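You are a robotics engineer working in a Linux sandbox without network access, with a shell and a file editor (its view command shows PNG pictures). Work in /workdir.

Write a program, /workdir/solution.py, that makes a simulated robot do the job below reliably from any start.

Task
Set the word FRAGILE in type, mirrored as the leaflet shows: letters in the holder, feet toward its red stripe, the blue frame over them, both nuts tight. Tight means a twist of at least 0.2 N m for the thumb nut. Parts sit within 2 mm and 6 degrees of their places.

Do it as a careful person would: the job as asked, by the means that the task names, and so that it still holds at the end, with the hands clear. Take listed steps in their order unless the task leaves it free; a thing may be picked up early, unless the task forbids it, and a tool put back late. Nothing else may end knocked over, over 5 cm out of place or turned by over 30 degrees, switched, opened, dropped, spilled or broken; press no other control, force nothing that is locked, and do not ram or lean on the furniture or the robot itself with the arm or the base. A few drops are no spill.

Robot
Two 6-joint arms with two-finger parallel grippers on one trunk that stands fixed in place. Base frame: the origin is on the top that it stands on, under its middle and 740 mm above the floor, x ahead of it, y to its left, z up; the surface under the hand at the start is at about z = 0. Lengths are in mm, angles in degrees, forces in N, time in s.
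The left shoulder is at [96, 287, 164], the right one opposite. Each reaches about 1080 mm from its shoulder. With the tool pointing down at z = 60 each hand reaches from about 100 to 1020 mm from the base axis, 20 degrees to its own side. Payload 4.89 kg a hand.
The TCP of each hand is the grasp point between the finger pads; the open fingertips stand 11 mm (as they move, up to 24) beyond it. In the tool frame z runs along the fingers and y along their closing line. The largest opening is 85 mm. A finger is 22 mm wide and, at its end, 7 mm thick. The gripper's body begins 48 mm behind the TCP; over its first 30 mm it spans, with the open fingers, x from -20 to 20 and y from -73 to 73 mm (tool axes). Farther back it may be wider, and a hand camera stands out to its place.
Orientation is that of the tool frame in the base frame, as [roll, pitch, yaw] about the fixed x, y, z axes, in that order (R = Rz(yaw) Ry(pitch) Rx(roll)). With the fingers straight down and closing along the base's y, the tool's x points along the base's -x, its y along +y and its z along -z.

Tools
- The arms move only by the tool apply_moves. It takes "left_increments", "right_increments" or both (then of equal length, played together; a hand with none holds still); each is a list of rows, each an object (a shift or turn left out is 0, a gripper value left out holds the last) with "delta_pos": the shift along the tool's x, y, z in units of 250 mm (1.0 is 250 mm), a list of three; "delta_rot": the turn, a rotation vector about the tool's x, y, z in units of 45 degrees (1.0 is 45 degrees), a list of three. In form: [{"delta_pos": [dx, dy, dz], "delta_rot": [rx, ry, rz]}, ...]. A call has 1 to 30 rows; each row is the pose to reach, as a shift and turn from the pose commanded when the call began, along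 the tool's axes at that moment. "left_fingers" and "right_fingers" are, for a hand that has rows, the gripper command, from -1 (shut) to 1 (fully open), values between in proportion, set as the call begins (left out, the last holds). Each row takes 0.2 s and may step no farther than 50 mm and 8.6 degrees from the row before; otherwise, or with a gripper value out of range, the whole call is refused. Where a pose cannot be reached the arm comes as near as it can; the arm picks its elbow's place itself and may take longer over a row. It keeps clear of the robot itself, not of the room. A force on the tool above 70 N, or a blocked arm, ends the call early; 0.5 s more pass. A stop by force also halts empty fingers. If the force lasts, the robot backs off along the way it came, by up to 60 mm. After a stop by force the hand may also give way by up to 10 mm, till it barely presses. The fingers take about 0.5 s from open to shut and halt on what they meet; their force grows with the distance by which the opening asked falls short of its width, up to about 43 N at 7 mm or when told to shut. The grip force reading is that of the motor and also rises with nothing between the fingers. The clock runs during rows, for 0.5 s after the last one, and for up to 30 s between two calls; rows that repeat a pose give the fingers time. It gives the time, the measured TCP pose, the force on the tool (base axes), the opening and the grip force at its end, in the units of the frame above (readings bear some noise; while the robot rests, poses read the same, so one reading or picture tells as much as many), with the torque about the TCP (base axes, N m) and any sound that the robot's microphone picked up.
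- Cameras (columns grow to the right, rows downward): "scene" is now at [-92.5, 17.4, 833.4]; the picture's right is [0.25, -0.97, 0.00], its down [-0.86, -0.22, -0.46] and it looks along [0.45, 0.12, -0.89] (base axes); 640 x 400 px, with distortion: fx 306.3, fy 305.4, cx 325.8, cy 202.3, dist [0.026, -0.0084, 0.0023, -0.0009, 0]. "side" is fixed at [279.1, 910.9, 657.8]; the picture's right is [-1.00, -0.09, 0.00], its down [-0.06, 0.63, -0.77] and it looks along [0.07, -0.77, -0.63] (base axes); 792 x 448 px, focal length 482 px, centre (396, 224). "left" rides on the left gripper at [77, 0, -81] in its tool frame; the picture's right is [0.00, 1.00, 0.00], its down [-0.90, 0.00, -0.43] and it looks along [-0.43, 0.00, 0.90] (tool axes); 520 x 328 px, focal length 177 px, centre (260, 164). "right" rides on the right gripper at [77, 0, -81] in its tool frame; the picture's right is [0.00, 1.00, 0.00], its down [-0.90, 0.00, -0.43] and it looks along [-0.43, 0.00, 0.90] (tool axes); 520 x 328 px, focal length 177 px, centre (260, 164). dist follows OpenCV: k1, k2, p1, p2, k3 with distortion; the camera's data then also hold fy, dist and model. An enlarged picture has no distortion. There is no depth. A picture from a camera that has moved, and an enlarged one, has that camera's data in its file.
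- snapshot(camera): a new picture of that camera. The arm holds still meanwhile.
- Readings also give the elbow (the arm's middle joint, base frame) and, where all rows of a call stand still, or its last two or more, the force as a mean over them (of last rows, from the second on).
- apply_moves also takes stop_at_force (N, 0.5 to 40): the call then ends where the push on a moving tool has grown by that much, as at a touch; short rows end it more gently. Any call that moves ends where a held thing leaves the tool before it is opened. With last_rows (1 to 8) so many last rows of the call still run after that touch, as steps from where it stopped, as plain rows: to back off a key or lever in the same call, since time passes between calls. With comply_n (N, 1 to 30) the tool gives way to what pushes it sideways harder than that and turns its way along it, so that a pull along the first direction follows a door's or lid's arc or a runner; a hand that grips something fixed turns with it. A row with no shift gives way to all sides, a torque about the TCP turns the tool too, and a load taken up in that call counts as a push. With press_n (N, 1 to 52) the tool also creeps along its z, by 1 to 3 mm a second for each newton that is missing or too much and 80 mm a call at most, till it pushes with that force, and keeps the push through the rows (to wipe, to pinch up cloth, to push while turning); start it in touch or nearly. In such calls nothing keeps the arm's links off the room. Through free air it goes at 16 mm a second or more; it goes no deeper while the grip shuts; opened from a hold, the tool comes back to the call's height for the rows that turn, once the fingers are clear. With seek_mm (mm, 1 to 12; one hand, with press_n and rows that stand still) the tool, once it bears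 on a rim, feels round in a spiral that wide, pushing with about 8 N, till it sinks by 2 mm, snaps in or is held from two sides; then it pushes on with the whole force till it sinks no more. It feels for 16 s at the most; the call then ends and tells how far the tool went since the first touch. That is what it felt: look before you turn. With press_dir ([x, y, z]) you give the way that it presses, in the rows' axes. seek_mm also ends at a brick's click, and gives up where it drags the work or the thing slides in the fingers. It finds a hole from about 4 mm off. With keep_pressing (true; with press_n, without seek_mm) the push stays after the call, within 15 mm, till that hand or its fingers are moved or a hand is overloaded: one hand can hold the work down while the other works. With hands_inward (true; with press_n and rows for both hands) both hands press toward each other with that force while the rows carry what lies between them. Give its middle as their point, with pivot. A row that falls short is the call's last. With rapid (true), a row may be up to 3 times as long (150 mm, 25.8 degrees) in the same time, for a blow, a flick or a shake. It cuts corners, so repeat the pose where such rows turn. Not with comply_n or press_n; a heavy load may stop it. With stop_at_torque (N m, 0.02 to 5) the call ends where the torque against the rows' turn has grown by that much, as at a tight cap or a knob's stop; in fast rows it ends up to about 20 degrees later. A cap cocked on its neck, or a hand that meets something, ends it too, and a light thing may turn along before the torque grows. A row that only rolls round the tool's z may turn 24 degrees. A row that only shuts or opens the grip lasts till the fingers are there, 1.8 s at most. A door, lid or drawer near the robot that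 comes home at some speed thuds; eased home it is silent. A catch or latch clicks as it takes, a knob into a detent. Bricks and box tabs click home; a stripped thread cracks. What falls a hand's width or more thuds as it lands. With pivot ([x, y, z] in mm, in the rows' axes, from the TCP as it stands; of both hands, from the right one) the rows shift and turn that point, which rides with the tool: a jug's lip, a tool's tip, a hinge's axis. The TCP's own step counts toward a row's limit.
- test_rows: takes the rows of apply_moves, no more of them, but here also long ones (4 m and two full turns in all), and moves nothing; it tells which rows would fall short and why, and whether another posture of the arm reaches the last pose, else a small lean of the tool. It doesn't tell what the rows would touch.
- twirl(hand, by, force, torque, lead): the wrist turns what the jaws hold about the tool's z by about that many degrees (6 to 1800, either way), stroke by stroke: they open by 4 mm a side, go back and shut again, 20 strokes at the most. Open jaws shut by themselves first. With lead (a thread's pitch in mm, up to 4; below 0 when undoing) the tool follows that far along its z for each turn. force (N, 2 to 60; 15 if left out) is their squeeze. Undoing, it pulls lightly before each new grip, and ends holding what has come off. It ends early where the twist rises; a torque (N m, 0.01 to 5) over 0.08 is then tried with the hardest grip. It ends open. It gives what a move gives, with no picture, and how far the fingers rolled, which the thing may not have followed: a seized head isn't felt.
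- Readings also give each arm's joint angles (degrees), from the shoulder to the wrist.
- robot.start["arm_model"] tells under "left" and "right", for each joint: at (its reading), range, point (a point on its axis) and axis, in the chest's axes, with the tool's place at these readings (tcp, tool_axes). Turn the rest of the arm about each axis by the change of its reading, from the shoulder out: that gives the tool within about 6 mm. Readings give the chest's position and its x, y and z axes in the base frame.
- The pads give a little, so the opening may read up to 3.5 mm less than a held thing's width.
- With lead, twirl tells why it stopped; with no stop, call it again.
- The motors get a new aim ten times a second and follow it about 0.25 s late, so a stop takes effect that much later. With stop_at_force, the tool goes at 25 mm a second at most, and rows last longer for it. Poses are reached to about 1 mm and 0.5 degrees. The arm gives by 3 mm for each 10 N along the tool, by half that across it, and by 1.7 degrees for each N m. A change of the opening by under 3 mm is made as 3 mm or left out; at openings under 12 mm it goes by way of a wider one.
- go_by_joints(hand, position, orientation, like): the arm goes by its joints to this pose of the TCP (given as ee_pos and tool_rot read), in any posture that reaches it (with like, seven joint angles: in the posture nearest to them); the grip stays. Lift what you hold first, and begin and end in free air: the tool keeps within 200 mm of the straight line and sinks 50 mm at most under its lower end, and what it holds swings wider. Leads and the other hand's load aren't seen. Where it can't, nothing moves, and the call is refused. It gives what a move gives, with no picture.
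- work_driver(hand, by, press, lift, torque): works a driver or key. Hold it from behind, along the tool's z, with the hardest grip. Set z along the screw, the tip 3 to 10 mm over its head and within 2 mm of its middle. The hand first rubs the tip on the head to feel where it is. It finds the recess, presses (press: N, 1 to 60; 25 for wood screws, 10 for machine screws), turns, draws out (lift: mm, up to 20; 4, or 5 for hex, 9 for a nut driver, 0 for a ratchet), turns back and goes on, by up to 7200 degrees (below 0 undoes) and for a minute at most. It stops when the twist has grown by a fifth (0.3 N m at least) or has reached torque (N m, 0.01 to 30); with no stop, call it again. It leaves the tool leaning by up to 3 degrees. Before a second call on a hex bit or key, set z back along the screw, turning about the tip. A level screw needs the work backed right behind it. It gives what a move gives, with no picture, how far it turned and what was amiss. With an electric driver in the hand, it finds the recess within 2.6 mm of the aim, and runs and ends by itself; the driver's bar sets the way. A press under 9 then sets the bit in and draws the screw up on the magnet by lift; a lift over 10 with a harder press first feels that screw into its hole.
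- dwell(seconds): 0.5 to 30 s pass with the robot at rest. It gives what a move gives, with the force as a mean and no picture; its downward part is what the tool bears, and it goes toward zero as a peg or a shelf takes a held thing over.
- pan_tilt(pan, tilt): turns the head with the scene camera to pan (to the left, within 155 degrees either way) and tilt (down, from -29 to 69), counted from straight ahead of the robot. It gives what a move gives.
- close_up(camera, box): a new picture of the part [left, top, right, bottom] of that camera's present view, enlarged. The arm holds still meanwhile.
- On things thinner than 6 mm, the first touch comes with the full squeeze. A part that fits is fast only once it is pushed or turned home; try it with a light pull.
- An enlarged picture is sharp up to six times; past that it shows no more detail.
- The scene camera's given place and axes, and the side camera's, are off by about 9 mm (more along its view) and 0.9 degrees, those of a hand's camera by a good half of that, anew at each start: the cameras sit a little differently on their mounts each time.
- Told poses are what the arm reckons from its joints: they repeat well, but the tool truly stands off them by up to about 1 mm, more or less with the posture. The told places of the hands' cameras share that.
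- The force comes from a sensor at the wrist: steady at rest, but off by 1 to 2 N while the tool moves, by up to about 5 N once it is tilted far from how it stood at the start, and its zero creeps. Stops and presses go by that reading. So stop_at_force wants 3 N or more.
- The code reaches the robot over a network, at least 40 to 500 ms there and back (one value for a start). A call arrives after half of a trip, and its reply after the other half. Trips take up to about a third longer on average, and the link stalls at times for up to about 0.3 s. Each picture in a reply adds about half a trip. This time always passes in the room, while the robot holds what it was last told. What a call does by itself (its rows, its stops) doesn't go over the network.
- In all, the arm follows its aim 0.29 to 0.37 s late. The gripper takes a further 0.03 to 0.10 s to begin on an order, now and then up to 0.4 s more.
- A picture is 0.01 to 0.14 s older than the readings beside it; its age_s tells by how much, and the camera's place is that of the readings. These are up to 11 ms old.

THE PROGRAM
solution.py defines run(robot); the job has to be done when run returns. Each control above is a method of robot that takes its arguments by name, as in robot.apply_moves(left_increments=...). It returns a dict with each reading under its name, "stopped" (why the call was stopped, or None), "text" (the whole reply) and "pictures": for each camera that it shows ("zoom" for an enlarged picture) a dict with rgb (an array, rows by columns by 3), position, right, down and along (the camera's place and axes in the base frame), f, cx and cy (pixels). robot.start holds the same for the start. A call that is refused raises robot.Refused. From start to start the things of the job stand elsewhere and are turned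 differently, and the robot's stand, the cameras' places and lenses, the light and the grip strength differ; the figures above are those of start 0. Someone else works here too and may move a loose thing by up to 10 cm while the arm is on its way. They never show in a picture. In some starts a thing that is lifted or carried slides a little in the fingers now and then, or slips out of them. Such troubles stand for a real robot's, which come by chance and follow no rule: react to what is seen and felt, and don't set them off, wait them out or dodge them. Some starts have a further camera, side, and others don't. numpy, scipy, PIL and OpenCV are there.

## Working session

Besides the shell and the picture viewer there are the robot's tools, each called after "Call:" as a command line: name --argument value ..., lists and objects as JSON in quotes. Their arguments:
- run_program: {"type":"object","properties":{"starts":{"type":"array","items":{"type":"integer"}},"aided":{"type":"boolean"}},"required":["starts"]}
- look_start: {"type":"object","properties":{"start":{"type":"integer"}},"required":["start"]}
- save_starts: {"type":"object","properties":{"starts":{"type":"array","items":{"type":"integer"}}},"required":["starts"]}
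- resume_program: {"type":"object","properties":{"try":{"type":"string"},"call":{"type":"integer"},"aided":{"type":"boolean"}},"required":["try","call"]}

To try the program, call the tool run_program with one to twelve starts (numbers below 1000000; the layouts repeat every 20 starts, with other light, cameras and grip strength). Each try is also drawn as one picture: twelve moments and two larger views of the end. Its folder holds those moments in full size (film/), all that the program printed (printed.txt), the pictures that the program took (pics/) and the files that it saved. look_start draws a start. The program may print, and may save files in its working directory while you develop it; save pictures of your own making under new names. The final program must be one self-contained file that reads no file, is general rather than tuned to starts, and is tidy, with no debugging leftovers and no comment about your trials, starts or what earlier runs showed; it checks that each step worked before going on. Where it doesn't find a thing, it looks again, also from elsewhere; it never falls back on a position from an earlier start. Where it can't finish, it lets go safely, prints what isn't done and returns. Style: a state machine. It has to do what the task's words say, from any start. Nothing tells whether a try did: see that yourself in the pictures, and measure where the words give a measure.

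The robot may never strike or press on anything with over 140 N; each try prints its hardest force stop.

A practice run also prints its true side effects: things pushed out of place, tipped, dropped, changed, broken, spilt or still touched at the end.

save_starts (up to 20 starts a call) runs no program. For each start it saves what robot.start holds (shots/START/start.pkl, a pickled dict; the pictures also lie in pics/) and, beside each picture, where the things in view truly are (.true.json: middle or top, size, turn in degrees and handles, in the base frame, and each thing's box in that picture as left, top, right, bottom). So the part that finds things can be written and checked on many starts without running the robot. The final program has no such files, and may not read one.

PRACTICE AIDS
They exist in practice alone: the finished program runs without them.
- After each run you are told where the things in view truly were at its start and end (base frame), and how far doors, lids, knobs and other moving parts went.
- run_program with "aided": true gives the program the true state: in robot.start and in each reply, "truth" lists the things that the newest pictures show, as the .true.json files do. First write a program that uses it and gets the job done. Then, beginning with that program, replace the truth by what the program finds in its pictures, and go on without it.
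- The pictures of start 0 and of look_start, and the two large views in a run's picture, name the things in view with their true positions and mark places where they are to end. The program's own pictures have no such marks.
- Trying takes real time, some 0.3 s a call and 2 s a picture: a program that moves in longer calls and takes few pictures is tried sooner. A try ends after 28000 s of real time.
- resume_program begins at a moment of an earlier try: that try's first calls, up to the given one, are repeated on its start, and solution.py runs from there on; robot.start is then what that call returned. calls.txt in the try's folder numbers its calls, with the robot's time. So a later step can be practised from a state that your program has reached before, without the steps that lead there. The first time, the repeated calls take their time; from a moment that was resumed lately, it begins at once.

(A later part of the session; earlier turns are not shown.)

View /tmp/v/a.png

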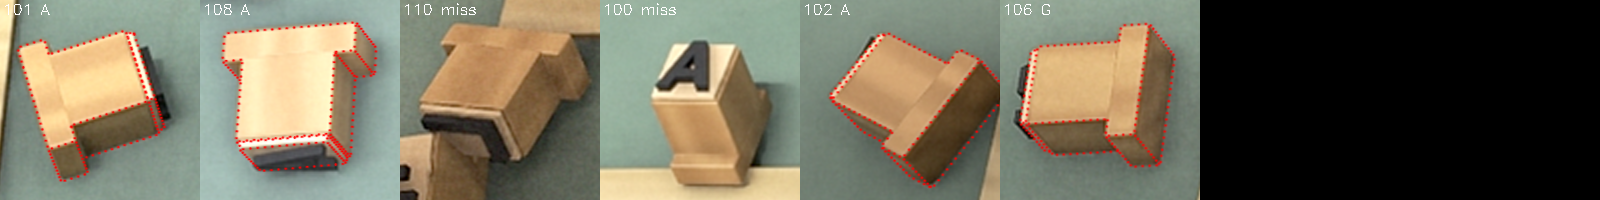

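```bash
cd /workdir; ls; ls dev dev/parts; wc -l dev/parts/*.py; cat dev/parts/00_head.py dev/parts/10_poses.py dev/parts/20_camera.py
```

```text
dev
pics
runs
shots
solution.py
start0
dev:
base.py
data
ds.py
g1.py
g2.py
g3.py
geo.py
kin.py
mont.py
ortho.py
parts
refit.py
t1.py
t10.py
t11.py
t12.py
t13.py
t2.py
t3.py
t4.py
t5.py
t6.py
t7.py
t8.py
t9.py
truth.py
x1.py
x1run.py
x2run.py
x3run.py
x4run.py

dev/parts:
00_head.py
10_poses.py
20_camera.py
30_shapes.py
32_match.py
33_recognise.py
34_overview.py
50_arm.py
   19 dev/parts/00_head.py
   66 dev/parts/10_poses.py
   83 dev/parts/20_camera.py
  139 dev/parts/30_shapes.py
  141 dev/parts/32_match.py
  155 dev/parts/33_recognise.py
   85 dev/parts/34_overview.py
  193 dev/parts/50_arm.py
  881 total
"""Sets FRAGILE in the type holder, lays the frame over it and tightens both thumb nuts.

Lengths are in mm, angles in degrees, and poses are 4 x 4 matrices in the base frame.
"""
import itertools
from dataclasses import dataclass, field

import cv2
import numpy as np
from scipy import ndimage
from scipy.optimize import least_squares
from scipy.spatial import ConvexHull
from scipy.spatial.transform import Rotation

WORD = 'FRAGILE'
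X, Y, Z = np.eye(3)
inv = np.linalg.inv


# ---------------------------------------------------------------- poses

def length(v):
    return np.linalg.norm(v, axis=-1)


def unit(v):
    return v / np.maximum(length(v), 1e-12)[..., None]


def cross(a, b):
    return np.array([a[1] * b[2] - a[2] * b[1], a[2] * b[0] - a[0] * b[2], a[0] * b[1] - a[1] * b[0]])


def shift(x=0.0, y=0.0, z=0.0):
    pose = np.eye(4)
    pose[:3, 3] = x, y, z
    return pose


def twist(step):
    """The pose of a shift (first three values) and a rotation vector (last three)."""
    pose = shift(*step[:3])
    pose[:3, :3] = cv2.Rodrigues(np.radians(step[3:]))[0]
    return pose


def untwist(pose):
    return np.r_[pose[:3, 3], Rotation.from_matrix(pose[:3, :3]).as_rotvec(degrees=True)]


def turn(axis, degrees):
    return twist(np.r_[0, 0, 0, axis * float(degrees)])


def axes(x, z, origin):
    """The pose with this z axis and an x axis as near as may be to the one given."""
    y = unit(cross(z, x))
    pose = shift(*origin)
    pose[:3, :3] = np.column_stack([cross(y, z), y, z])
    return pose


def moved(pose, points):
    return np.asarray(points) @ pose[:3, :3].T + pose[:3, 3]


def gap(a, b):
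    """Distance and angle between two poses."""
    step = inv(a) @ b
    return length(step[:3, 3]), np.degrees(np.arccos(np.clip((np.trace(step) - 2) / 2, -1, 1)))


def angle(a, b):
    return np.degrees(np.arccos(np.clip(a @ b, -1, 1)))


def level(degrees):
    return np.array([np.cos(np.radians(degrees)), np.sin(np.radians(degrees)), 0.0])


def raised(pose, height):
    """The pose, lifted to this height if it is lower."""
    return shift(z=max(0.0, height - pose[2, 3])) @ pose


# ---------------------------------------------------------------- cameras

def camera_pose(picture):
    return axes(np.asarray(picture['right']), unit(np.asarray(picture['along'])), picture['position'])


class Camera:
    """A camera that rides on something; `error` is how it truly sits against the place that it tells."""

    def __init__(self, robot, name, carrier):
        self.robot, self.name, self.carrier = robot, name, carrier
        picture = robot.snapshot(camera=name)['pictures'][name]
        self.size = np.array(picture['rgb'].shape[1::-1], float)
        self.focal, self.centre = picture['f'], np.array([picture['cx'], picture['cy']])
        self.mount = inv(carrier()) @ camera_pose(picture)
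        self.error = np.eye(4)

    def pixels(self, points):
        local = moved(inv(self.carrier() @ self.mount @ self.error), points)
        return self.centre + self.focal * local[..., :2] / np.maximum(local[..., 2:], 1)

    def enlarge(self, pixel, zoom):
        size = self.size / np.clip(zoom, 1.01, 6)
        corner = np.clip(pixel - size / 2, 0, self.size - size - 0.01)
        reply = self.robot.close_up(camera=self.name, box=np.r_[corner, corner + size].tolist())
        picture = reply['pictures']['zoom']
        return View(picture['rgb'], camera_pose(picture), picture['f'], (picture['cx'], picture['cy']), self)

    def look(self, point, zoom):
        return self.enlarge(self.pixels(point), zoom)


class View:
    """A picture without distortion and the pose of its camera (x right, y down, z along the view)."""

    def __init__(self, rgb, told, focal, centre, camera):
        self.told, self.focal, self.centre, self.camera = told, focal, np.asarray(centre), camera
        self.size = np.array(rgb.shape[1::-1])
        self.screens = []    # shapes, with their poses, that hide what lies behind them
        self.tones = np.log(cv2.GaussianBlur(rgb.astype(np.float32), (0, 0), 0.7) + 6)

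    @property
    def pose(self):
        return self.told @ self.camera.error

    @property
    def tool(self):
        return self.told @ inv(self.camera.mount)

    @property
    def eye(self):
        return self.pose[:3, 3]

    def pixels(self, points):
        local = moved(inv(self.pose), points)
        return self.centre + self.focal * local[..., :2] / np.maximum(local[..., 2:], 1)

    def margin(self, points):
        """How far inside the picture the points lie, in pixels."""
        return (self.size / 2 - np.abs(self.pixels(points) - self.size / 2)).min(-1)

    def shows(self, points, screens=()):
        shown = self.margin(points) > 3
        for shape, pose in [*self.screens, *screens]:
            shown &= shape.strike(moved(inv(pose), self.eye), moved(inv(pose), points))[0] > 1
        return shown

    def sample(self, points):
        """Logarithmic colours seen at a grid of points."""
        where = (self.pixels(points) - 0.5).astype(np.float32)
        return cv2.remap(self.tones, where, None, cv2.INTER_LINEAR, borderMode=cv2.BORDER_REPLICATE)

    def onto(self, points, height):
        """Where the lines of sight through the points meet this height."""
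        eye = self.eye
        return eye + (points - eye) * (height - eye[2]) / (points[..., 2:] - eye[2])


def grid(xs, ys, z=0.0):
    """Points with x along the first index and y along the second."""
    return np.stack(np.broadcast_arrays(np.asarray(xs, float)[:, None], np.asarray(ys, float)[None], z), -1)
```

```bash
cd /workdir; cat dev/parts/30_shapes.py dev/parts/32_match.py
```

```text
# ---------------------------------------------------------------- shapes

BRONZE, BRASS, STEEL, STUD, DIVIDER, BLUE, BLACK = range(7)
CREASES = np.array([0.6, 0.4, 0.5, 0.0, 0.2, 0.5, 0.0])    # how well an edge shows between two faces of one stuff

PITCH, FLOOR, PAD_TOP, STUD_PLACE, STUD_TOP = 24.0, 14.0, 23.0, 123.0, 40.0
PLATE_TOP, LETTER_HEIGHT, FRAME_HEIGHT, NUT_HEIGHT, BOARD_HEIGHT = 33.0, 36.0, 8.0, 13.0, 6.0


def oblong(x0, x1, y0, y1):
    return [(x0, y0), (x1, y0), (x1, y1), (x0, y1)]


def ring(radius, x=0.0, sides=12):
    return [radius * level(360 * k / sides)[:2] + (x, 0) for k in range(sides)]


def prism(outline, bottom, top, stuff):
    return np.array([(x, y, z) for z in (bottom, top) for x, y in outline], float), stuff


class Shape:
    """Convex solids, each given as (corners, stuff), with points along their edges."""

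    def __init__(self, solids, spacing=2.0):
        self.solids = solids
        self.corners = np.vstack([corners for corners, _ in solids])
        self.middle = (self.corners.min(0) + self.corners.max(0)) / 2
        self.stuffs = np.array([stuff for _, stuff in solids])
        faces, samples = [], []
        for corners, _ in solids:
            planes = np.unique(np.round(ConvexHull(corners).equations, 5), axis=0)
            faces.append(planes)
            on = (np.abs(corners @ planes[:, :3].T + planes[:, 3]) < 0.01).astype(int)
            for a, b in corners[np.argwhere(np.triu(on @ on.T, 1) >= 2)]:
                count = int(round(length(b - a) / spacing + 0.15))
                samples += [np.r_[a + (b - a) * (k + 0.5) / count, (b - a) / count] for k in range(count)]
        self.planes = np.array([np.resize(planes, (max(map(len, faces)), 4)) for planes in faces])
        self.points, self.steps = np.hsplit(np.array(samples), 2)

    def placed(self, pose):
        return [(moved(pose, corners), stuff) for corners, stuff in self.solids]

    def strike(self, eye, targets):
        """Where rays from the eye through the targets first meet it: share of the way, stuff and normal."""
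        normals = self.planes[..., :3].astype(np.float32)
        rate = ((targets - eye).astype(np.float32) @ normals.reshape(-1, 3).T).reshape(-1, *normals.shape[:2])
        share = -(normals @ eye + self.planes[..., 3]).astype(np.float32) / np.where(rate == 0, 1e-9, rate)
        entries = np.where(rate < 0, share, 0)
        entry = entries.max(2)
        entry[(entry > np.where(rate < 0, 9, share).min(2)) | (entry <= 0)] = 9
        rays, solid = np.arange(len(targets)), entry.argmin(1)
        share = entry[rays, solid]
        return share, np.where(share < 9, self.stuffs[solid], -1), normals[solid, entries[rays, solid].argmax(1)]

    def outline(self, pose, view, screens=()):
        """Edge points that show in the view, their steps along the edge, and their weights."""
        eye = moved(inv(pose), view.eye)
        inside = view.shows(moved(pose, self.points), screens)
        points, steps = self.points[inside], self.steps[inside]
        aside = np.cross(steps, unit(points - eye))
        (near, stuff, normal), (near2, stuff2, normal2) = (
            self.strike(eye, points + side * unit(aside)) for side in (-0.12, 0.12))
        distance = length(points - eye)
        crease = ((normal * normal2).sum(1) < 0.8) | (np.abs(near - near2) * distance > 3)
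        weights = np.where(stuff != stuff2, 1, crease * CREASES[stuff]) * length(aside)
        weights *= np.abs(np.minimum(near, near2) - 1) * distance < 1.2
        return points[weights > 0.1], steps[weights > 0.1], weights[weights > 0.1]


STEM, MIDDLE_STEM = oblong(4, 8, -10, 10), oblong(-2, 2, -10, 10)
TOP_BAR, MIDDLE_BAR, FOOT_BAR = oblong(-8, 8, 6, 10), oblong(-5, 8, -2, 2), oblong(-8, 8, -10, -6)
BOWL = [oblong(-4, 8, 6, 10), oblong(-4, 8, -2, 2), [(-4, 10), (-8, 7), (-8, 1), (-4, -2)]]
GLYPHS = {    # mirrored, as they stand on the type
    'F': [STEM, TOP_BAR, MIDDLE_BAR],
    'R': [STEM, *BOWL, [(-4.2, -2), (-0.3, -2), (-4, -10), (-8, -10)]],
    'A': [[(-8, -10), (-2, 10), (2, 10), (-4, -10)], [(8, -10), (2, 10), (-2, 10), (4, -10)], oblong(-4, 4, -6, -2)],
    'G': [oblong(-7, 4, 6, 10), [(4, 10), (8, 6.5), (8, -6.5), (4, -10)], oblong(-4, 4, -10, -6),
          [(-4, -10), (-8, -7), (-8, 1), (-4, 1)], oblong(-5, 0, -2.2, 1)],
    'I': [MIDDLE_STEM],
    'L': [STEM, FOOT_BAR],
    'E': [STEM, TOP_BAR, MIDDLE_BAR, FOOT_BAR],
    'P': [STEM, *BOWL],
    'T': [MIDDLE_STEM, TOP_BAR],
}
TYPE_BODY = [prism(oblong(-10.3, 10.3, -17.7, 17.7), 0, 8, BRONZE), prism(oblong(-10.3, 10.3, -12.4, 12.4), 8, 31, BRONZE),
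             prism(oblong(-9.5, 9.5, -11.6, 11.6), 31, PLATE_TOP, BRASS)]
SHAPES = {name: Shape(TYPE_BODY + [prism(stroke, PLATE_TOP, LETTER_HEIGHT, BLACK) for stroke in strokes])
          for name, strokes in GLYPHS.items()}
SHAPES['letter'] = Shape(TYPE_BODY)
SHAPES['nut'] = Shape([prism(ring(13), 4, NUT_HEIGHT, BRASS), prism(ring(7), 0, 4, BRASS),
                       prism(ring(3.2), -0.05, NUT_HEIGHT + 0.05, BLACK)])
SHAPES['frame'] = Shape([solid for s in (-1, 1) for solid in (
    prism(oblong(-136, 136, s * 13.5, s * 23.8), 0, FRAME_HEIGHT, BLUE),
    prism(oblong(s * 85, s * 136, -15, 15), 0, FRAME_HEIGHT, BLUE),
    prism(ring(3.8, s * STUD_PLACE), -0.05, FRAME_HEIGHT + 0.05, BLACK))], 3.0)


def holder_solids():
    """The holder: x runs along it and its red stripe is on the side toward -y."""
    solids = [prism(oblong(-139.1, 139.1, -26.9, 26.9), 0, FLOOR, STEEL)]
    for s in (-1, 1):
        solids.append(prism(oblong(s * 111.2, s * 134.5, -21.8, 21.8), FLOOR, PAD_TOP, STEEL))
        rail = ((18.25, FLOOR), (25.4, FLOOR), (25.4, 21.3), (19.3, 21.3), (18.25, 18.3))
        solids.append((np.array([(x, s * y, z) for x in (-83.9, 83.9) for y, z in rail]), STEEL))
        stud = ((3, PAD_TOP), (3, STUD_TOP - 1), (2.1, STUD_TOP))
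        solids.append((np.array([(*spot, z) for radius, z in stud for spot in ring(radius, s * STUD_PLACE, 8)]), STUD))
    for k in range(len(WORD) + 1):
        roof = ((-1.2, FLOOR), (1.2, FLOOR), (1.2, 17.4), (0, 20.3), (-1.2, 17.4))
        solids.append((np.array([((k - 3.5) * PITCH + x, y, z) for y in (-19, 19) for x, z in roof]), DIVIDER))
    return solids


SHAPES['holder'] = Shape(holder_solids(), 3.5)


def finger_reach(opening):
    """How far the fingertips stand beyond the TCP."""
    return 11.1 + 0.96 * (np.sqrt(57.15 ** 2 - (opening / 2 - 4.9) ** 2) - 43.04)


def finger_pads(opening):
    """The two pads in the tool frame."""
    tip = finger_reach(opening)
    face = [(s * x, tip - back) for s in (-1, 1) for x, back in ((11.1, 37.5), (11.1, 3.7), (8, 0))]
    return Shape([(np.array([(x, s * (opening / 2 + y), z) for x, z in face for y in layer]), stuff)
                  for s in (-1, 1) for layer, stuff in (((0.1, 1.3), BLACK), ((1.3, 6.4), STEEL))], 1.5)


def finger_screen(opening):
    """All of the hand that its camera sees, drawn generously, in the tool frame."""
    tip, half = finger_reach(opening), opening / 2
    pad = [(11.7, half - 0.4, half + 7, tip + 0.5), (11.7, half - 0.4, half + 12, tip - 12),
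           (11.7, half - 0.4, half + 16, tip - 39)]
    links = [(20, half + 3, half + 13, tip - 38), (20, half - 1, half + 36, tip - 46), (20, 0, 73, -75)]
    return Shape([(np.array([(x * wide, s * y, z) for wide, *ys, z in sections for x in (-1, 1) for y in ys]), BLACK)
                  for s in (-1, 1) for sections in (pad, links)], 9)


# ---------------------------------------------------------------- matching shapes to pictures

LEVEL = (5, 5, 0.01, 0.01, 0.01, 3)    # the spread of something that lies flat on the table
FIXED = (0.001,) * 6


def edge_offsets(view, points, steps, reach):
    """For edge points in the base frame: the picture's normals, the nearest good edge along them and its strength."""
    pixels = view.pixels(points)
    along = unit(view.pixels(points + 0.05 * steps) - pixels)
    normals = along[:, ::-1] * (1, -1)
    scale = view.focal / moved(inv(view.pose), points)[:, 2]
    span = np.maximum(reach * scale, 1.5)
    offsets = np.arange(-np.ceil(span.max()) - 1, np.ceil(span.max()) + 1.1, 0.5)
    line = pixels[:, None] + normals[:, None] * offsets[:, None] - 0.5
    profile = sum(cv2.remap(view.tones, (line + side * along[:, None]).astype(np.float32), None, cv2.INTER_LINEAR,
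                            borderMode=cv2.BORDER_REPLICATE) for side in (-1.5, 0, 1.5)) / 3
    slope = length(np.exp(profile[:, 2:]) - np.exp(profile[:, :-2]))
    before, here, after = slope[:, :-2], slope[:, 1:-1], slope[:, 2:]
    peaks = offsets[2:-2] + 0.25 * np.clip((before - after) / np.minimum(before - 2 * here + after, -1e-6), -1, 1)
    contrast = length(profile[:, 3:-1] - profile[:, 1:-3])
    strength = contrast ** 2 / (contrast ** 2 + 0.05 ** 2) * (here > before) * (here >= after)
    merit = strength * contrast ** 0.25 * np.exp(-0.5 * (peaks / (0.6 * span[:, None])) ** 2)
    rows, best = np.arange(len(points)), merit.argmax(1)
    offset = peaks[rows, best]
    return normals, pixels + normals * offset[:, None], offset / scale, strength[rows, best] * (np.abs(offset) < span)


@dataclass
class Fit:
    pose: np.ndarray
    share: float       # of the edges that should show, the share that does
    evidence: float    # the length of edges that show, less a charge for those that don't


def fit(shape, pose, views, spread, reaches=(2.5, 1.5, 1.0, 0.7), basis=np.eye(4), camera=None, screens=()):
    """Moves a shape onto the edges in the views.

    `spread` is how far it may be off along and about the axes of `basis`. A camera, if given, is corrected as well.
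    """
    pivot = np.array(basis)
    pivot[:3, 3] = moved(pose, shape.middle)
    start, state = pose, np.zeros(12)
    mounted = untwist(camera.error) if camera else np.zeros(6)
    stiffness = 1 / np.r_[spread, camera.spread if camera else [1e-4] * 6] ** 2
    state[6:], outlines = mounted, []
    for count, reach in enumerate(reaches):
        if count % 2 == 0:
            outlines = [(view, *shape.outline(pose, view, screens)) for view in views]
            outlines = [outline for outline in outlines if len(outline[1]) > 3]
        if not outlines:
            return Fit(pose, 0.0, 0.0)
        slopes, misses, weights = [], [], []
        for view, points, steps, weight in outlines:
            points, eye = moved(pose, points), view.pose
            normals, _, offset, strength = edge_offsets(view, points, steps @ pose[:3, :3].T, reach)
            seen = moved(inv(eye), points)
            push = np.c_[normals, -(normals * seen[:, :2]).sum(1) / seen[:, 2]]
            local = push @ eye[:3, :3].T @ pivot[:3, :3]
            arm = (points - moved(pose, shape.middle)) @ pivot[:3, :3]
            slopes.append(np.c_[local, np.radians(np.cross(arm, local)), -push, -np.radians(np.cross(seen, push))])
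            misses.append(offset)
            weights.append(weight * strength)
        slopes, misses, weights = np.vstack(slopes), np.concatenate(misses), np.concatenate(weights)
        step = np.zeros(12)
        for tolerance in (0.8, 0.5, 0.3, 0.3):
            trust = 2 * weights / (1 + ((misses - slopes @ step) / (tolerance * reach)) ** 2)
            step = np.linalg.solve(slopes.T * trust @ slopes + np.diag(stiffness),
                                   slopes.T * trust @ misses - stiffness * state)
        state += step
        pose = pivot @ twist(state[:6]) @ inv(pivot) @ start
        if camera:
            camera.error = twist(state[6:])
    shown = (weights * np.exp(-0.5 * ((misses - slopes @ step) / 0.45) ** 2)).sum()
    expected = sum(outline[3].sum() for outline in outlines)
    return Fit(pose, shown / expected, (shown - 0.35 * expected) / len(outlines))


class Patch:
    """A view laid onto a level square, with maps of how clearly edges run there in each of twelve directions."""

    def __init__(self, view, centre, half, scale):
        self.view, self.centre, self.half, self.scale = view, centre, half, scale
        span = np.arange(-half, half, 1 / scale)
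        points = grid(span, span) + centre
        self.tones = view.sample(points)
        dx, dy = np.gradient(cv2.GaussianBlur(self.tones, (0, 0), 0.8), axis=(0, 1))
        total = (dx * dx + dy * dy).sum(2)
        facing = ((dx * dx - dy * dy) + 2j * dx * dy).sum(2) / (total + 1e-9)
        clear = total / (total + 0.06 ** 2) * (view.margin(points) > 2)
        maps = [clear * np.maximum(-(facing * np.exp(-2j * np.pi * k / 12)).real, 0) ** 3 for k in range(12)]
        self.maps = [edges - 0.6 * cv2.blur(edges, (15, 15)) - 0.08 for edges in maps]

    def cells(self, points):
        return ((self.view.onto(points, self.centre[2]) - self.centre)[:, :2] + self.half) * self.scale

    def slide(self, shape, poses, reach, screens=()):
        """Slides a shape over the patch from each of the poses; gives the poses reached, the best first."""
        side = int(reach * self.scale)
        maps = np.pad(np.array(self.maps, np.float32), ((0, 0), (side, side), (side, side)))
        windows = np.lib.stride_tricks.sliding_window_view(maps, (2 * side + 1,) * 2, (1, 2))
        results = []
        for pose in poses:
            points, steps, weights = shape.outline(pose, self.view, screens)
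            cells = self.cells(moved(pose, points))
            along = self.cells(moved(pose, points + steps)) - cells
            ways = np.round(np.arctan2(along[:, 1], along[:, 0]) * 12 / np.pi).astype(int) % 12
            i, j = np.clip(np.round(cells).astype(int), 0, len(self.tones) - 1).T
            scores = np.tensordot(weights.astype(np.float32), windows[ways, i, j], 1)
            best = np.array(np.unravel_index(scores.argmax(), scores.shape))
            results.append((scores.max(), shift(*(best - side) / self.scale) @ pose))
        return [pose for _, pose in sorted(results, key=lambda result: -result[0])]


def locate(shape, pose, view, reach, turns=(0,), spread=(4, 4, 1, 0.3, 0.3, 2), screens=()):
    """Finds a long shape in one view within reach of a pose."""
    patch = Patch(view, moved(pose, shape.middle), 160 + reach, 1.2)
    for radius, ways in ((reach, turns), (4, (-1, -0.5, 0, 0.5, 1))):
        pose = patch.slide(shape, [pose @ turn(Z, way) for way in ways], radius, screens)[0]
    return fit(shape, pose, [view], spread, (2, 1.5, 1, 0.7), screens=screens)


def calibrate(view, opening):
    """Finds how a hand camera truly sits from where it sees the finger pads; gives the share that matched."""
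    camera, pads = view.camera, finger_pads(opening)
    view.told, view.screens, camera.error = camera.mount, [], np.eye(4)
    poses = [shift(z=z) @ turn(Z, roll) for z in range(-20, 21, 2) for roll in (-1, 0, 1)]
    camera.error = inv(Patch(view, pads.middle, 95, 2).slide(pads, poses, 22)[0] @ camera.mount) @ camera.mount
    return fit(pads, np.eye(4), [view], FIXED, (1.5, 1.5, 1, 1, 0.7, 0.5), camera=camera).share


def stripe_redness(pose, views):
    """How red the holder's side toward -y is, or None if no view shows that side."""
    points = moved(pose, grid(range(-80, 81, 8), [0]) + [0, -27, 6])
    tones = []
    for view in views:
        showing = (view.margin(points) > 3) & (unit(view.eye - points) @ -pose[:3, 1] > 0.12)
        tones += list(view.sample(points)[showing])
    return np.median(np.array(tones) @ [1, -1, 0]) if len(tones) > 3 else None
```

```bash
cd /workdir; cat dev/parts/33_recognise.py dev/parts/34_overview.py
```

```text
# ---------------------------------------------------------------- telling the small parts

LOOSE, FLAT = (4, 4, 2.5, 5, 5, 5), (4, 4, 0.6, 0.2, 0.2, 5)
INK = (1, 0, -0.7)
FACE_POINTS = grid(np.arange(-9, 9.1, 0.5), np.arange(-11, 11.1, 0.5), PLATE_TOP)


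@dataclass
class Sighting:
    kind: str    # a key of SHAPES; 'letter' is one whose face can't be read
    pose: np.ndarray
    share: float
    evidence: float

    @property
    def middle(self):
        return moved(self.pose, SHAPES[self.kind].middle)


def resting(shape, pose, spot, height=BOARD_HEIGHT / 2):
    """A shape in this attitude over a spot, with its lowest corner at the height."""
    return shift(*(spot - moved(pose, shape.middle))[:2], height - moved(pose, shape.corners)[:, 2].min()) @ pose


def tilted(pose, pivot, most, step):
    """The pose, and the poses that come of tilting it every way about a point."""
    span = np.arange(-most, most + 1, step)
    return [shift(*pivot) @ twist(np.r_[0, 0, 0, x, y, 0]) @ shift(*-pivot) @ pose
            for x in span for y in span if np.hypot(x, y) <= most + 0.3 * step]


def lustre(tones):
    """High on the bronze of a letter's face, low on its black stroke."""
    return np.float32(tones @ INK)


def face_matches(view, spot, reach):
    """Letters standing near a spot whose faces match the view, as (score, name, pose), the best first."""
    scale, half, height, matches = 1.25, 24, 34.5, {}
    span = np.arange(-reach - half / scale, reach + half / scale, 1 / scale)
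    for yaw in range(0, 360, 10):
        place = shift(*spot[:2], BOARD_HEIGHT / 2) @ turn(Z, yaw)
        seen = lustre(view.sample(moved(place, grid(span, span, height))))
        sight = moved(inv(place), view.eye) - height * Z

        def drawn(outlines, bottom, top):
            canvas = np.zeros((8 * half + 4,) * 2, np.float32)
            for outline in outlines:
                spots = np.vstack([outline + (height - z) * sight[:2] / sight[2] for z in (bottom, top)])
                cv2.fillConvexPoly(canvas, cv2.convexHull(np.int32(4 * (spots[:, ::-1] * scale + half) + 2)), 1)
            return cv2.resize(canvas, (2 * half + 1,) * 2, interpolation=cv2.INTER_AREA)

        body = np.maximum(drawn([oblong(-9, 9, -11, 11)], 20, PLATE_TOP), drawn([oblong(-8, 8, -10, 10)], 34, 36))
        mean, square = (cv2.matchTemplate(power, body, cv2.TM_CCORR) / body.sum() for power in (seen, seen * seen))
        deviation = np.sqrt(np.maximum(square - mean * mean, 0.005))
        for name, strokes in GLYPHS.items():
            face = drawn(strokes, PLATE_TOP, LETTER_HEIGHT)
            darker = mean - cv2.matchTemplate(seen, face, cv2.TM_CCORR) / face.sum()
            scores = darker / deviation / np.sqrt(body.sum() / face.sum() - 1)
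            i, j = np.unravel_index(scores.argmax(), scores.shape)
            if scores[i, j] > matches.get((name, yaw // 90), (-1,))[0]:
                matches[name, yaw // 90] = float(scores[i, j]), name, place @ shift(span[i + half], span[j + half])
    return sorted(matches.values(), key=lambda match: -match[0])


def read_face(pose, view):
    """The letter on the face of a piece of type as (score, lead over the next best, name, pose), or None."""
    eye, points = moved(inv(pose), view.eye), FACE_POINTS.reshape(-1, 3)
    if angle(unit(eye - PLATE_TOP * Z), Z) > 62 or view.shows(moved(pose, points)).mean() < 0.95:
        return None
    seen = lustre(view.sample(moved(pose, FACE_POINTS))).ravel()
    readings = []
    for name, way in itertools.product(GLYPHS, (0, 180)):
        if name != 'I' or not way:
            stuff = SHAPES[name].strike(moved(turn(Z, way), eye), moved(turn(Z, way), points))[1]
            face = cv2.GaussianBlur(np.float32(stuff != BLACK).reshape(FACE_POINTS.shape[:2]), (0, 0), 1)
            readings.append((np.corrcoef(face.ravel(), seen)[0, 1], name, pose @ turn(Z, way)))
    (score, name, pose), (second, _, _) = sorted(readings, key=lambda reading: -reading[0])[:2]
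    return score, score - second, name, pose


def tint(sighting, view):
    """Warmth and yellowness of the metal of a part, as the view shows it."""
    shape, eye = SHAPES[sighting.kind], moved(inv(sighting.pose), view.eye)
    points = shape.middle + 0.8 * (shape.points - shape.middle)
    points = moved(sighting.pose, points[shape.strike(eye, points)[1] != BLACK])
    red, green, blue = view.sample(points[None])[0].T
    return np.percentile(red - green, 30), np.percentile(green - blue, 30)


def flattened(shape, pose, eye):
    """Poses in which a part would rest flat on the table or a board and look much the same from the eye."""
    up = max((side * axis for axis in pose[:3, :3].T for side in (-1, 1)), key=lambda axis: axis[2])
    if angle(up, Z) > 28:
        return []
    corners = moved(pose, shape.corners)
    top = moved(pose, shape.middle) + up * np.ptp(corners @ up) / 2
    pose = shift(*top) @ turn(unit(cross(up, Z)), angle(up, Z)) @ shift(*-top) @ pose
    lowest = moved(pose, shape.corners)[:, 2].min()
    return [shift(*(eye - top) * (height - lowest) / (eye - top)[2]) @ pose for height in (0, BOARD_HEIGHT)]


def examine(kind, pose, views):
    """Fits a part to the views, taking it to rest flat unless it fits clearly better at a tilt."""
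    shape, reaches = SHAPES[kind], (2, 1.5, 1, 0.7)
    free = fit(shape, pose, views, LOOSE, reaches)
    free.evidence = 0.92 * free.evidence - 3
    fits = [free] + [fit(shape, flat, views, FLAT, reaches) for flat in flattened(shape, free.pose, views[-1].eye)]
    best = max(fits, key=lambda found: found.evidence)
    return Sighting(kind, best.pose, best.share, best.evidence)


def best_of(sightings, count=1):
    return sorted(filter(None, sightings), key=lambda sighting: -sighting.evidence)[:count]


def retilted(sighting, patch, pivot):
    """The best fit of a part among all tilts about one of its points."""
    poses = patch.slide(SHAPES[sighting.kind], tilted(sighting.pose, moved(sighting.pose, pivot), 20, 5), 2)
    return best_of([sighting] + [examine(sighting.kind, pose, [patch.view]) for pose in poses[:2]])[0]


def named(sighting, view):
    """A sighting of a letter under the name that its face bears, or None if that can't be read."""
    score, lead, name, pose = read_face(sighting.pose, view) or (0, 0, None, None)
    if score < 0.75 or lead < 0.04:
        return None
    return sighting if name == sighting.kind and gap(pose, sighting.pose)[1] < 90 else examine(name, pose, [view])


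def recognise(view, spot, reach, taken=()):
    """The letter or nut within reach of a spot and apart from the places taken, or None."""
    patch = Patch(view, np.r_[spot[:2], 20], reach + 40, 2)

    def tried(guesses):
        sightings = [examine(kind, pose, [view]) for kind, pose in guesses]
        return [found for found in sightings if all(length((found.middle - place)[:2]) > 17 for place in taken)]

    def lying(kind, attitudes, count):
        poses = [resting(SHAPES[kind], attitude, spot) for attitude in attitudes]
        return tried((kind, pose) for pose in patch.slide(SHAPES[kind], poses, reach)[:count])

    standing = tried((name, pose) for score, name, pose in face_matches(view, spot, reach)[:8] if score > 0.5)
    letters = best_of(named(retilted(found, patch, LETTER_HEIGHT * Z), view) for found in best_of(standing))
    if letters and letters[0].share > 0.62:
        return letters[0]
    attitudes = [turn(Z, 15), turn(X, 180), *tilted(np.eye(4), np.zeros(3), 45, 15)]
    nuts = lying('nut', attitudes + [turn(level(way), 90) for way in range(0, 360, 15)], 5)
    for found in best_of(found for found in nuts if tint(found, view)[1] > 0.6 and found.share > 0.6):
        return found
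    fallen = [found for attitude in (turn(Y, 90), turn(Y, 74), turn(Y, 106), turn(X, 101), turn(X, 180))
              for found in lying('letter', [turn(Z, yaw) @ attitude for yaw in range(0, 360, 10)], 3)]
    fallen = [retilted(found, patch, SHAPES['letter'].middle) for found in best_of(fallen, 2) if found.share > 0.45]
    letters += [named(found, view) or found for found in fallen if tint(found, view)[0] > 0.05]
    return next((found for found in best_of(letters) if found.share > 0.6 and found.evidence > 45), None)
# ---------------------------------------------------------------- the table from above

class Overview:
    """Views laid side by side onto the table top, sorted by colour."""
    STEP = 2.0
    POINTS = grid(np.arange(-40, 720, STEP), np.arange(-560, 680, STEP))

    def __init__(self, views):
        self.views = views
        margins = np.array([view.margin(self.POINTS[::4, ::4]) for view in views]).repeat(4, 1).repeat(4, 2)
        self.source, seen = margins.argmax(0), margins.max(0) > 8
        tones = np.zeros(self.POINTS.shape, np.float32)
        for k, view in enumerate(views):
            own = self.source == k
            for box in ndimage.find_objects(own.astype(int)):
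                tones[box][own[box]] = view.sample(self.POINTS[box])[own[box]]
        red, green, blue = np.moveaxis(cv2.GaussianBlur(tones, (0, 0), 0.8), 2, 0)
        table = seen & (red - green < np.percentile((red - green)[seen], 45))
        warmth, yellow = (tint - np.median(tint[table]) for tint in (red - green, green - blue))
        self.blue = seen & (yellow < -0.33) & (warmth < 0.05)
        self.warm = seen & (warmth > 0.1) & (warmth + yellow > 0.22)
        self.pale = seen & (warmth > 0.08) & ~self.warm
        self.table = seen & (np.abs(warmth) <= 0.08) & (np.abs(yellow) < 0.15)
        shade = cv2.morphologyEx(np.where(seen, blue, 0), cv2.MORPH_BLACKHAT, self.disc(64))
        self.spots = np.minimum(shade, 1.2) * cv2.dilate(np.uint8(self.warm), self.disc(10))

    def disc(self, width):
        return cv2.getStructuringElement(cv2.MORPH_ELLIPSE, (int(width / self.STEP) | 1,) * 2)

    def opened(self, mask, width):
        return cv2.morphologyEx(np.uint8(mask), cv2.MORPH_OPEN, np.ones((int(width / self.STEP) | 1,) * 2)) > 0

    def cell(self, points):
        cells = np.round((np.asarray(points)[..., :2] - self.POINTS[0, 0, :2]) / self.STEP).astype(int)
        return tuple(np.moveaxis(np.clip(cells, 0, np.array(self.source.shape) - 1), -1, 0))

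    def view_of(self, point):
        return self.views[self.source[self.cell(point)]]

    def covered(self, corners, grow):
        """The part of the table that a convex thing hides."""
        feet = self.view_of(corners.mean(0)).onto(corners, 0)
        hull = cv2.convexHull(np.int32((feet[:, :2] - self.POINTS[0, 0, :2])[:, ::-1] / self.STEP))
        return cv2.dilate(cv2.fillConvexPoly(np.zeros(self.source.shape, np.uint8), hull, 1), self.disc(2 * grow)) > 0

    def candidates(self, hidden):
        """Places where a small part may lie, the likeliest first."""
        blots = cv2.morphologyEx(self.spots * ~hidden, cv2.MORPH_OPEN, self.disc(10))
        strength = cv2.GaussianBlur(blots, (0, 0), 9 / self.STEP)
        peaks = (strength == cv2.dilate(strength, self.disc(24))) & (strength > 0.12)
        return [self.view_of(point).onto(point, 20) for point in self.POINTS[peaks][np.argsort(-strength[peaks])]]

    def best_place(self, mask, boxes, yaws, height):
        """Where weighted boxes (weight, x0, x1, y0, y1) gather the most of a mask: the score and the pose."""
        step, side = 4.0, 380
        middle = self.POINTS.mean((0, 1))
        coarse = cv2.blur(np.float32(mask), (3, 3))
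        best = -np.inf, None
        for yaw in yaws:
            corner = shift(*middle) @ turn(Z, yaw) @ shift(-step * side / 2, -step * side / 2)
            onto = np.c_[corner[:2, :2] * step, corner[:2, 3] - self.POINTS[0, 0, :2]][::-1, [1, 0, 2]] / self.STEP
            turned = cv2.warpAffine(coarse, onto, (side, side), flags=cv2.INTER_LINEAR | cv2.WARP_INVERSE_MAP)
            score = sum(weight * np.roll(cv2.blur(turned, (round((y1 - y0) / step) | 1, round((x1 - x0) / step) | 1)),
                                         (-round((x0 + x1) / 2 / step), -round((y0 + y1) / 2 / step)), (0, 1))
                        for weight, x0, x1, y0, y1 in boxes)
            if score.max() > best[0]:
                best = score.max(), corner @ shift(*step * np.array(np.unravel_index(score.argmax(), score.shape)))
        score, pose = best
        pose[:2, 3] = self.view_of(pose[:3, 3]).onto(pose[:3, 3], height)[:2]
        return score, pose

    def bar(self, mask, half_length, half_width, height):
        """The place of a long thing that lies free."""
        boxes = [(1, -half_length, half_length, -half_width, half_width)]
        for s in (-1, 1):
            boxes.append((-0.35, -half_length, half_length, *sorted((s * (half_width + 6), s * (half_width + 26)))))
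            boxes.append((-0.1, *sorted((s * (half_length + 2), s * (half_length + 18))), -half_width, half_width))
        return self.best_place(mask, boxes, range(0, 180, 3), height)

    def leaflet(self):
        """The middle of the leaflet's foot, with x pointing behind it."""
        boxes = [(1, 0, 40, -205, 205), (-0.8, -36, -4, -205, 205), (-0.15, 0, 40, 225, 255), (-0.15, 0, 40, -255, -225)]
        return self.best_place(self.pale, boxes, range(-40, 41, 2), 0)
```

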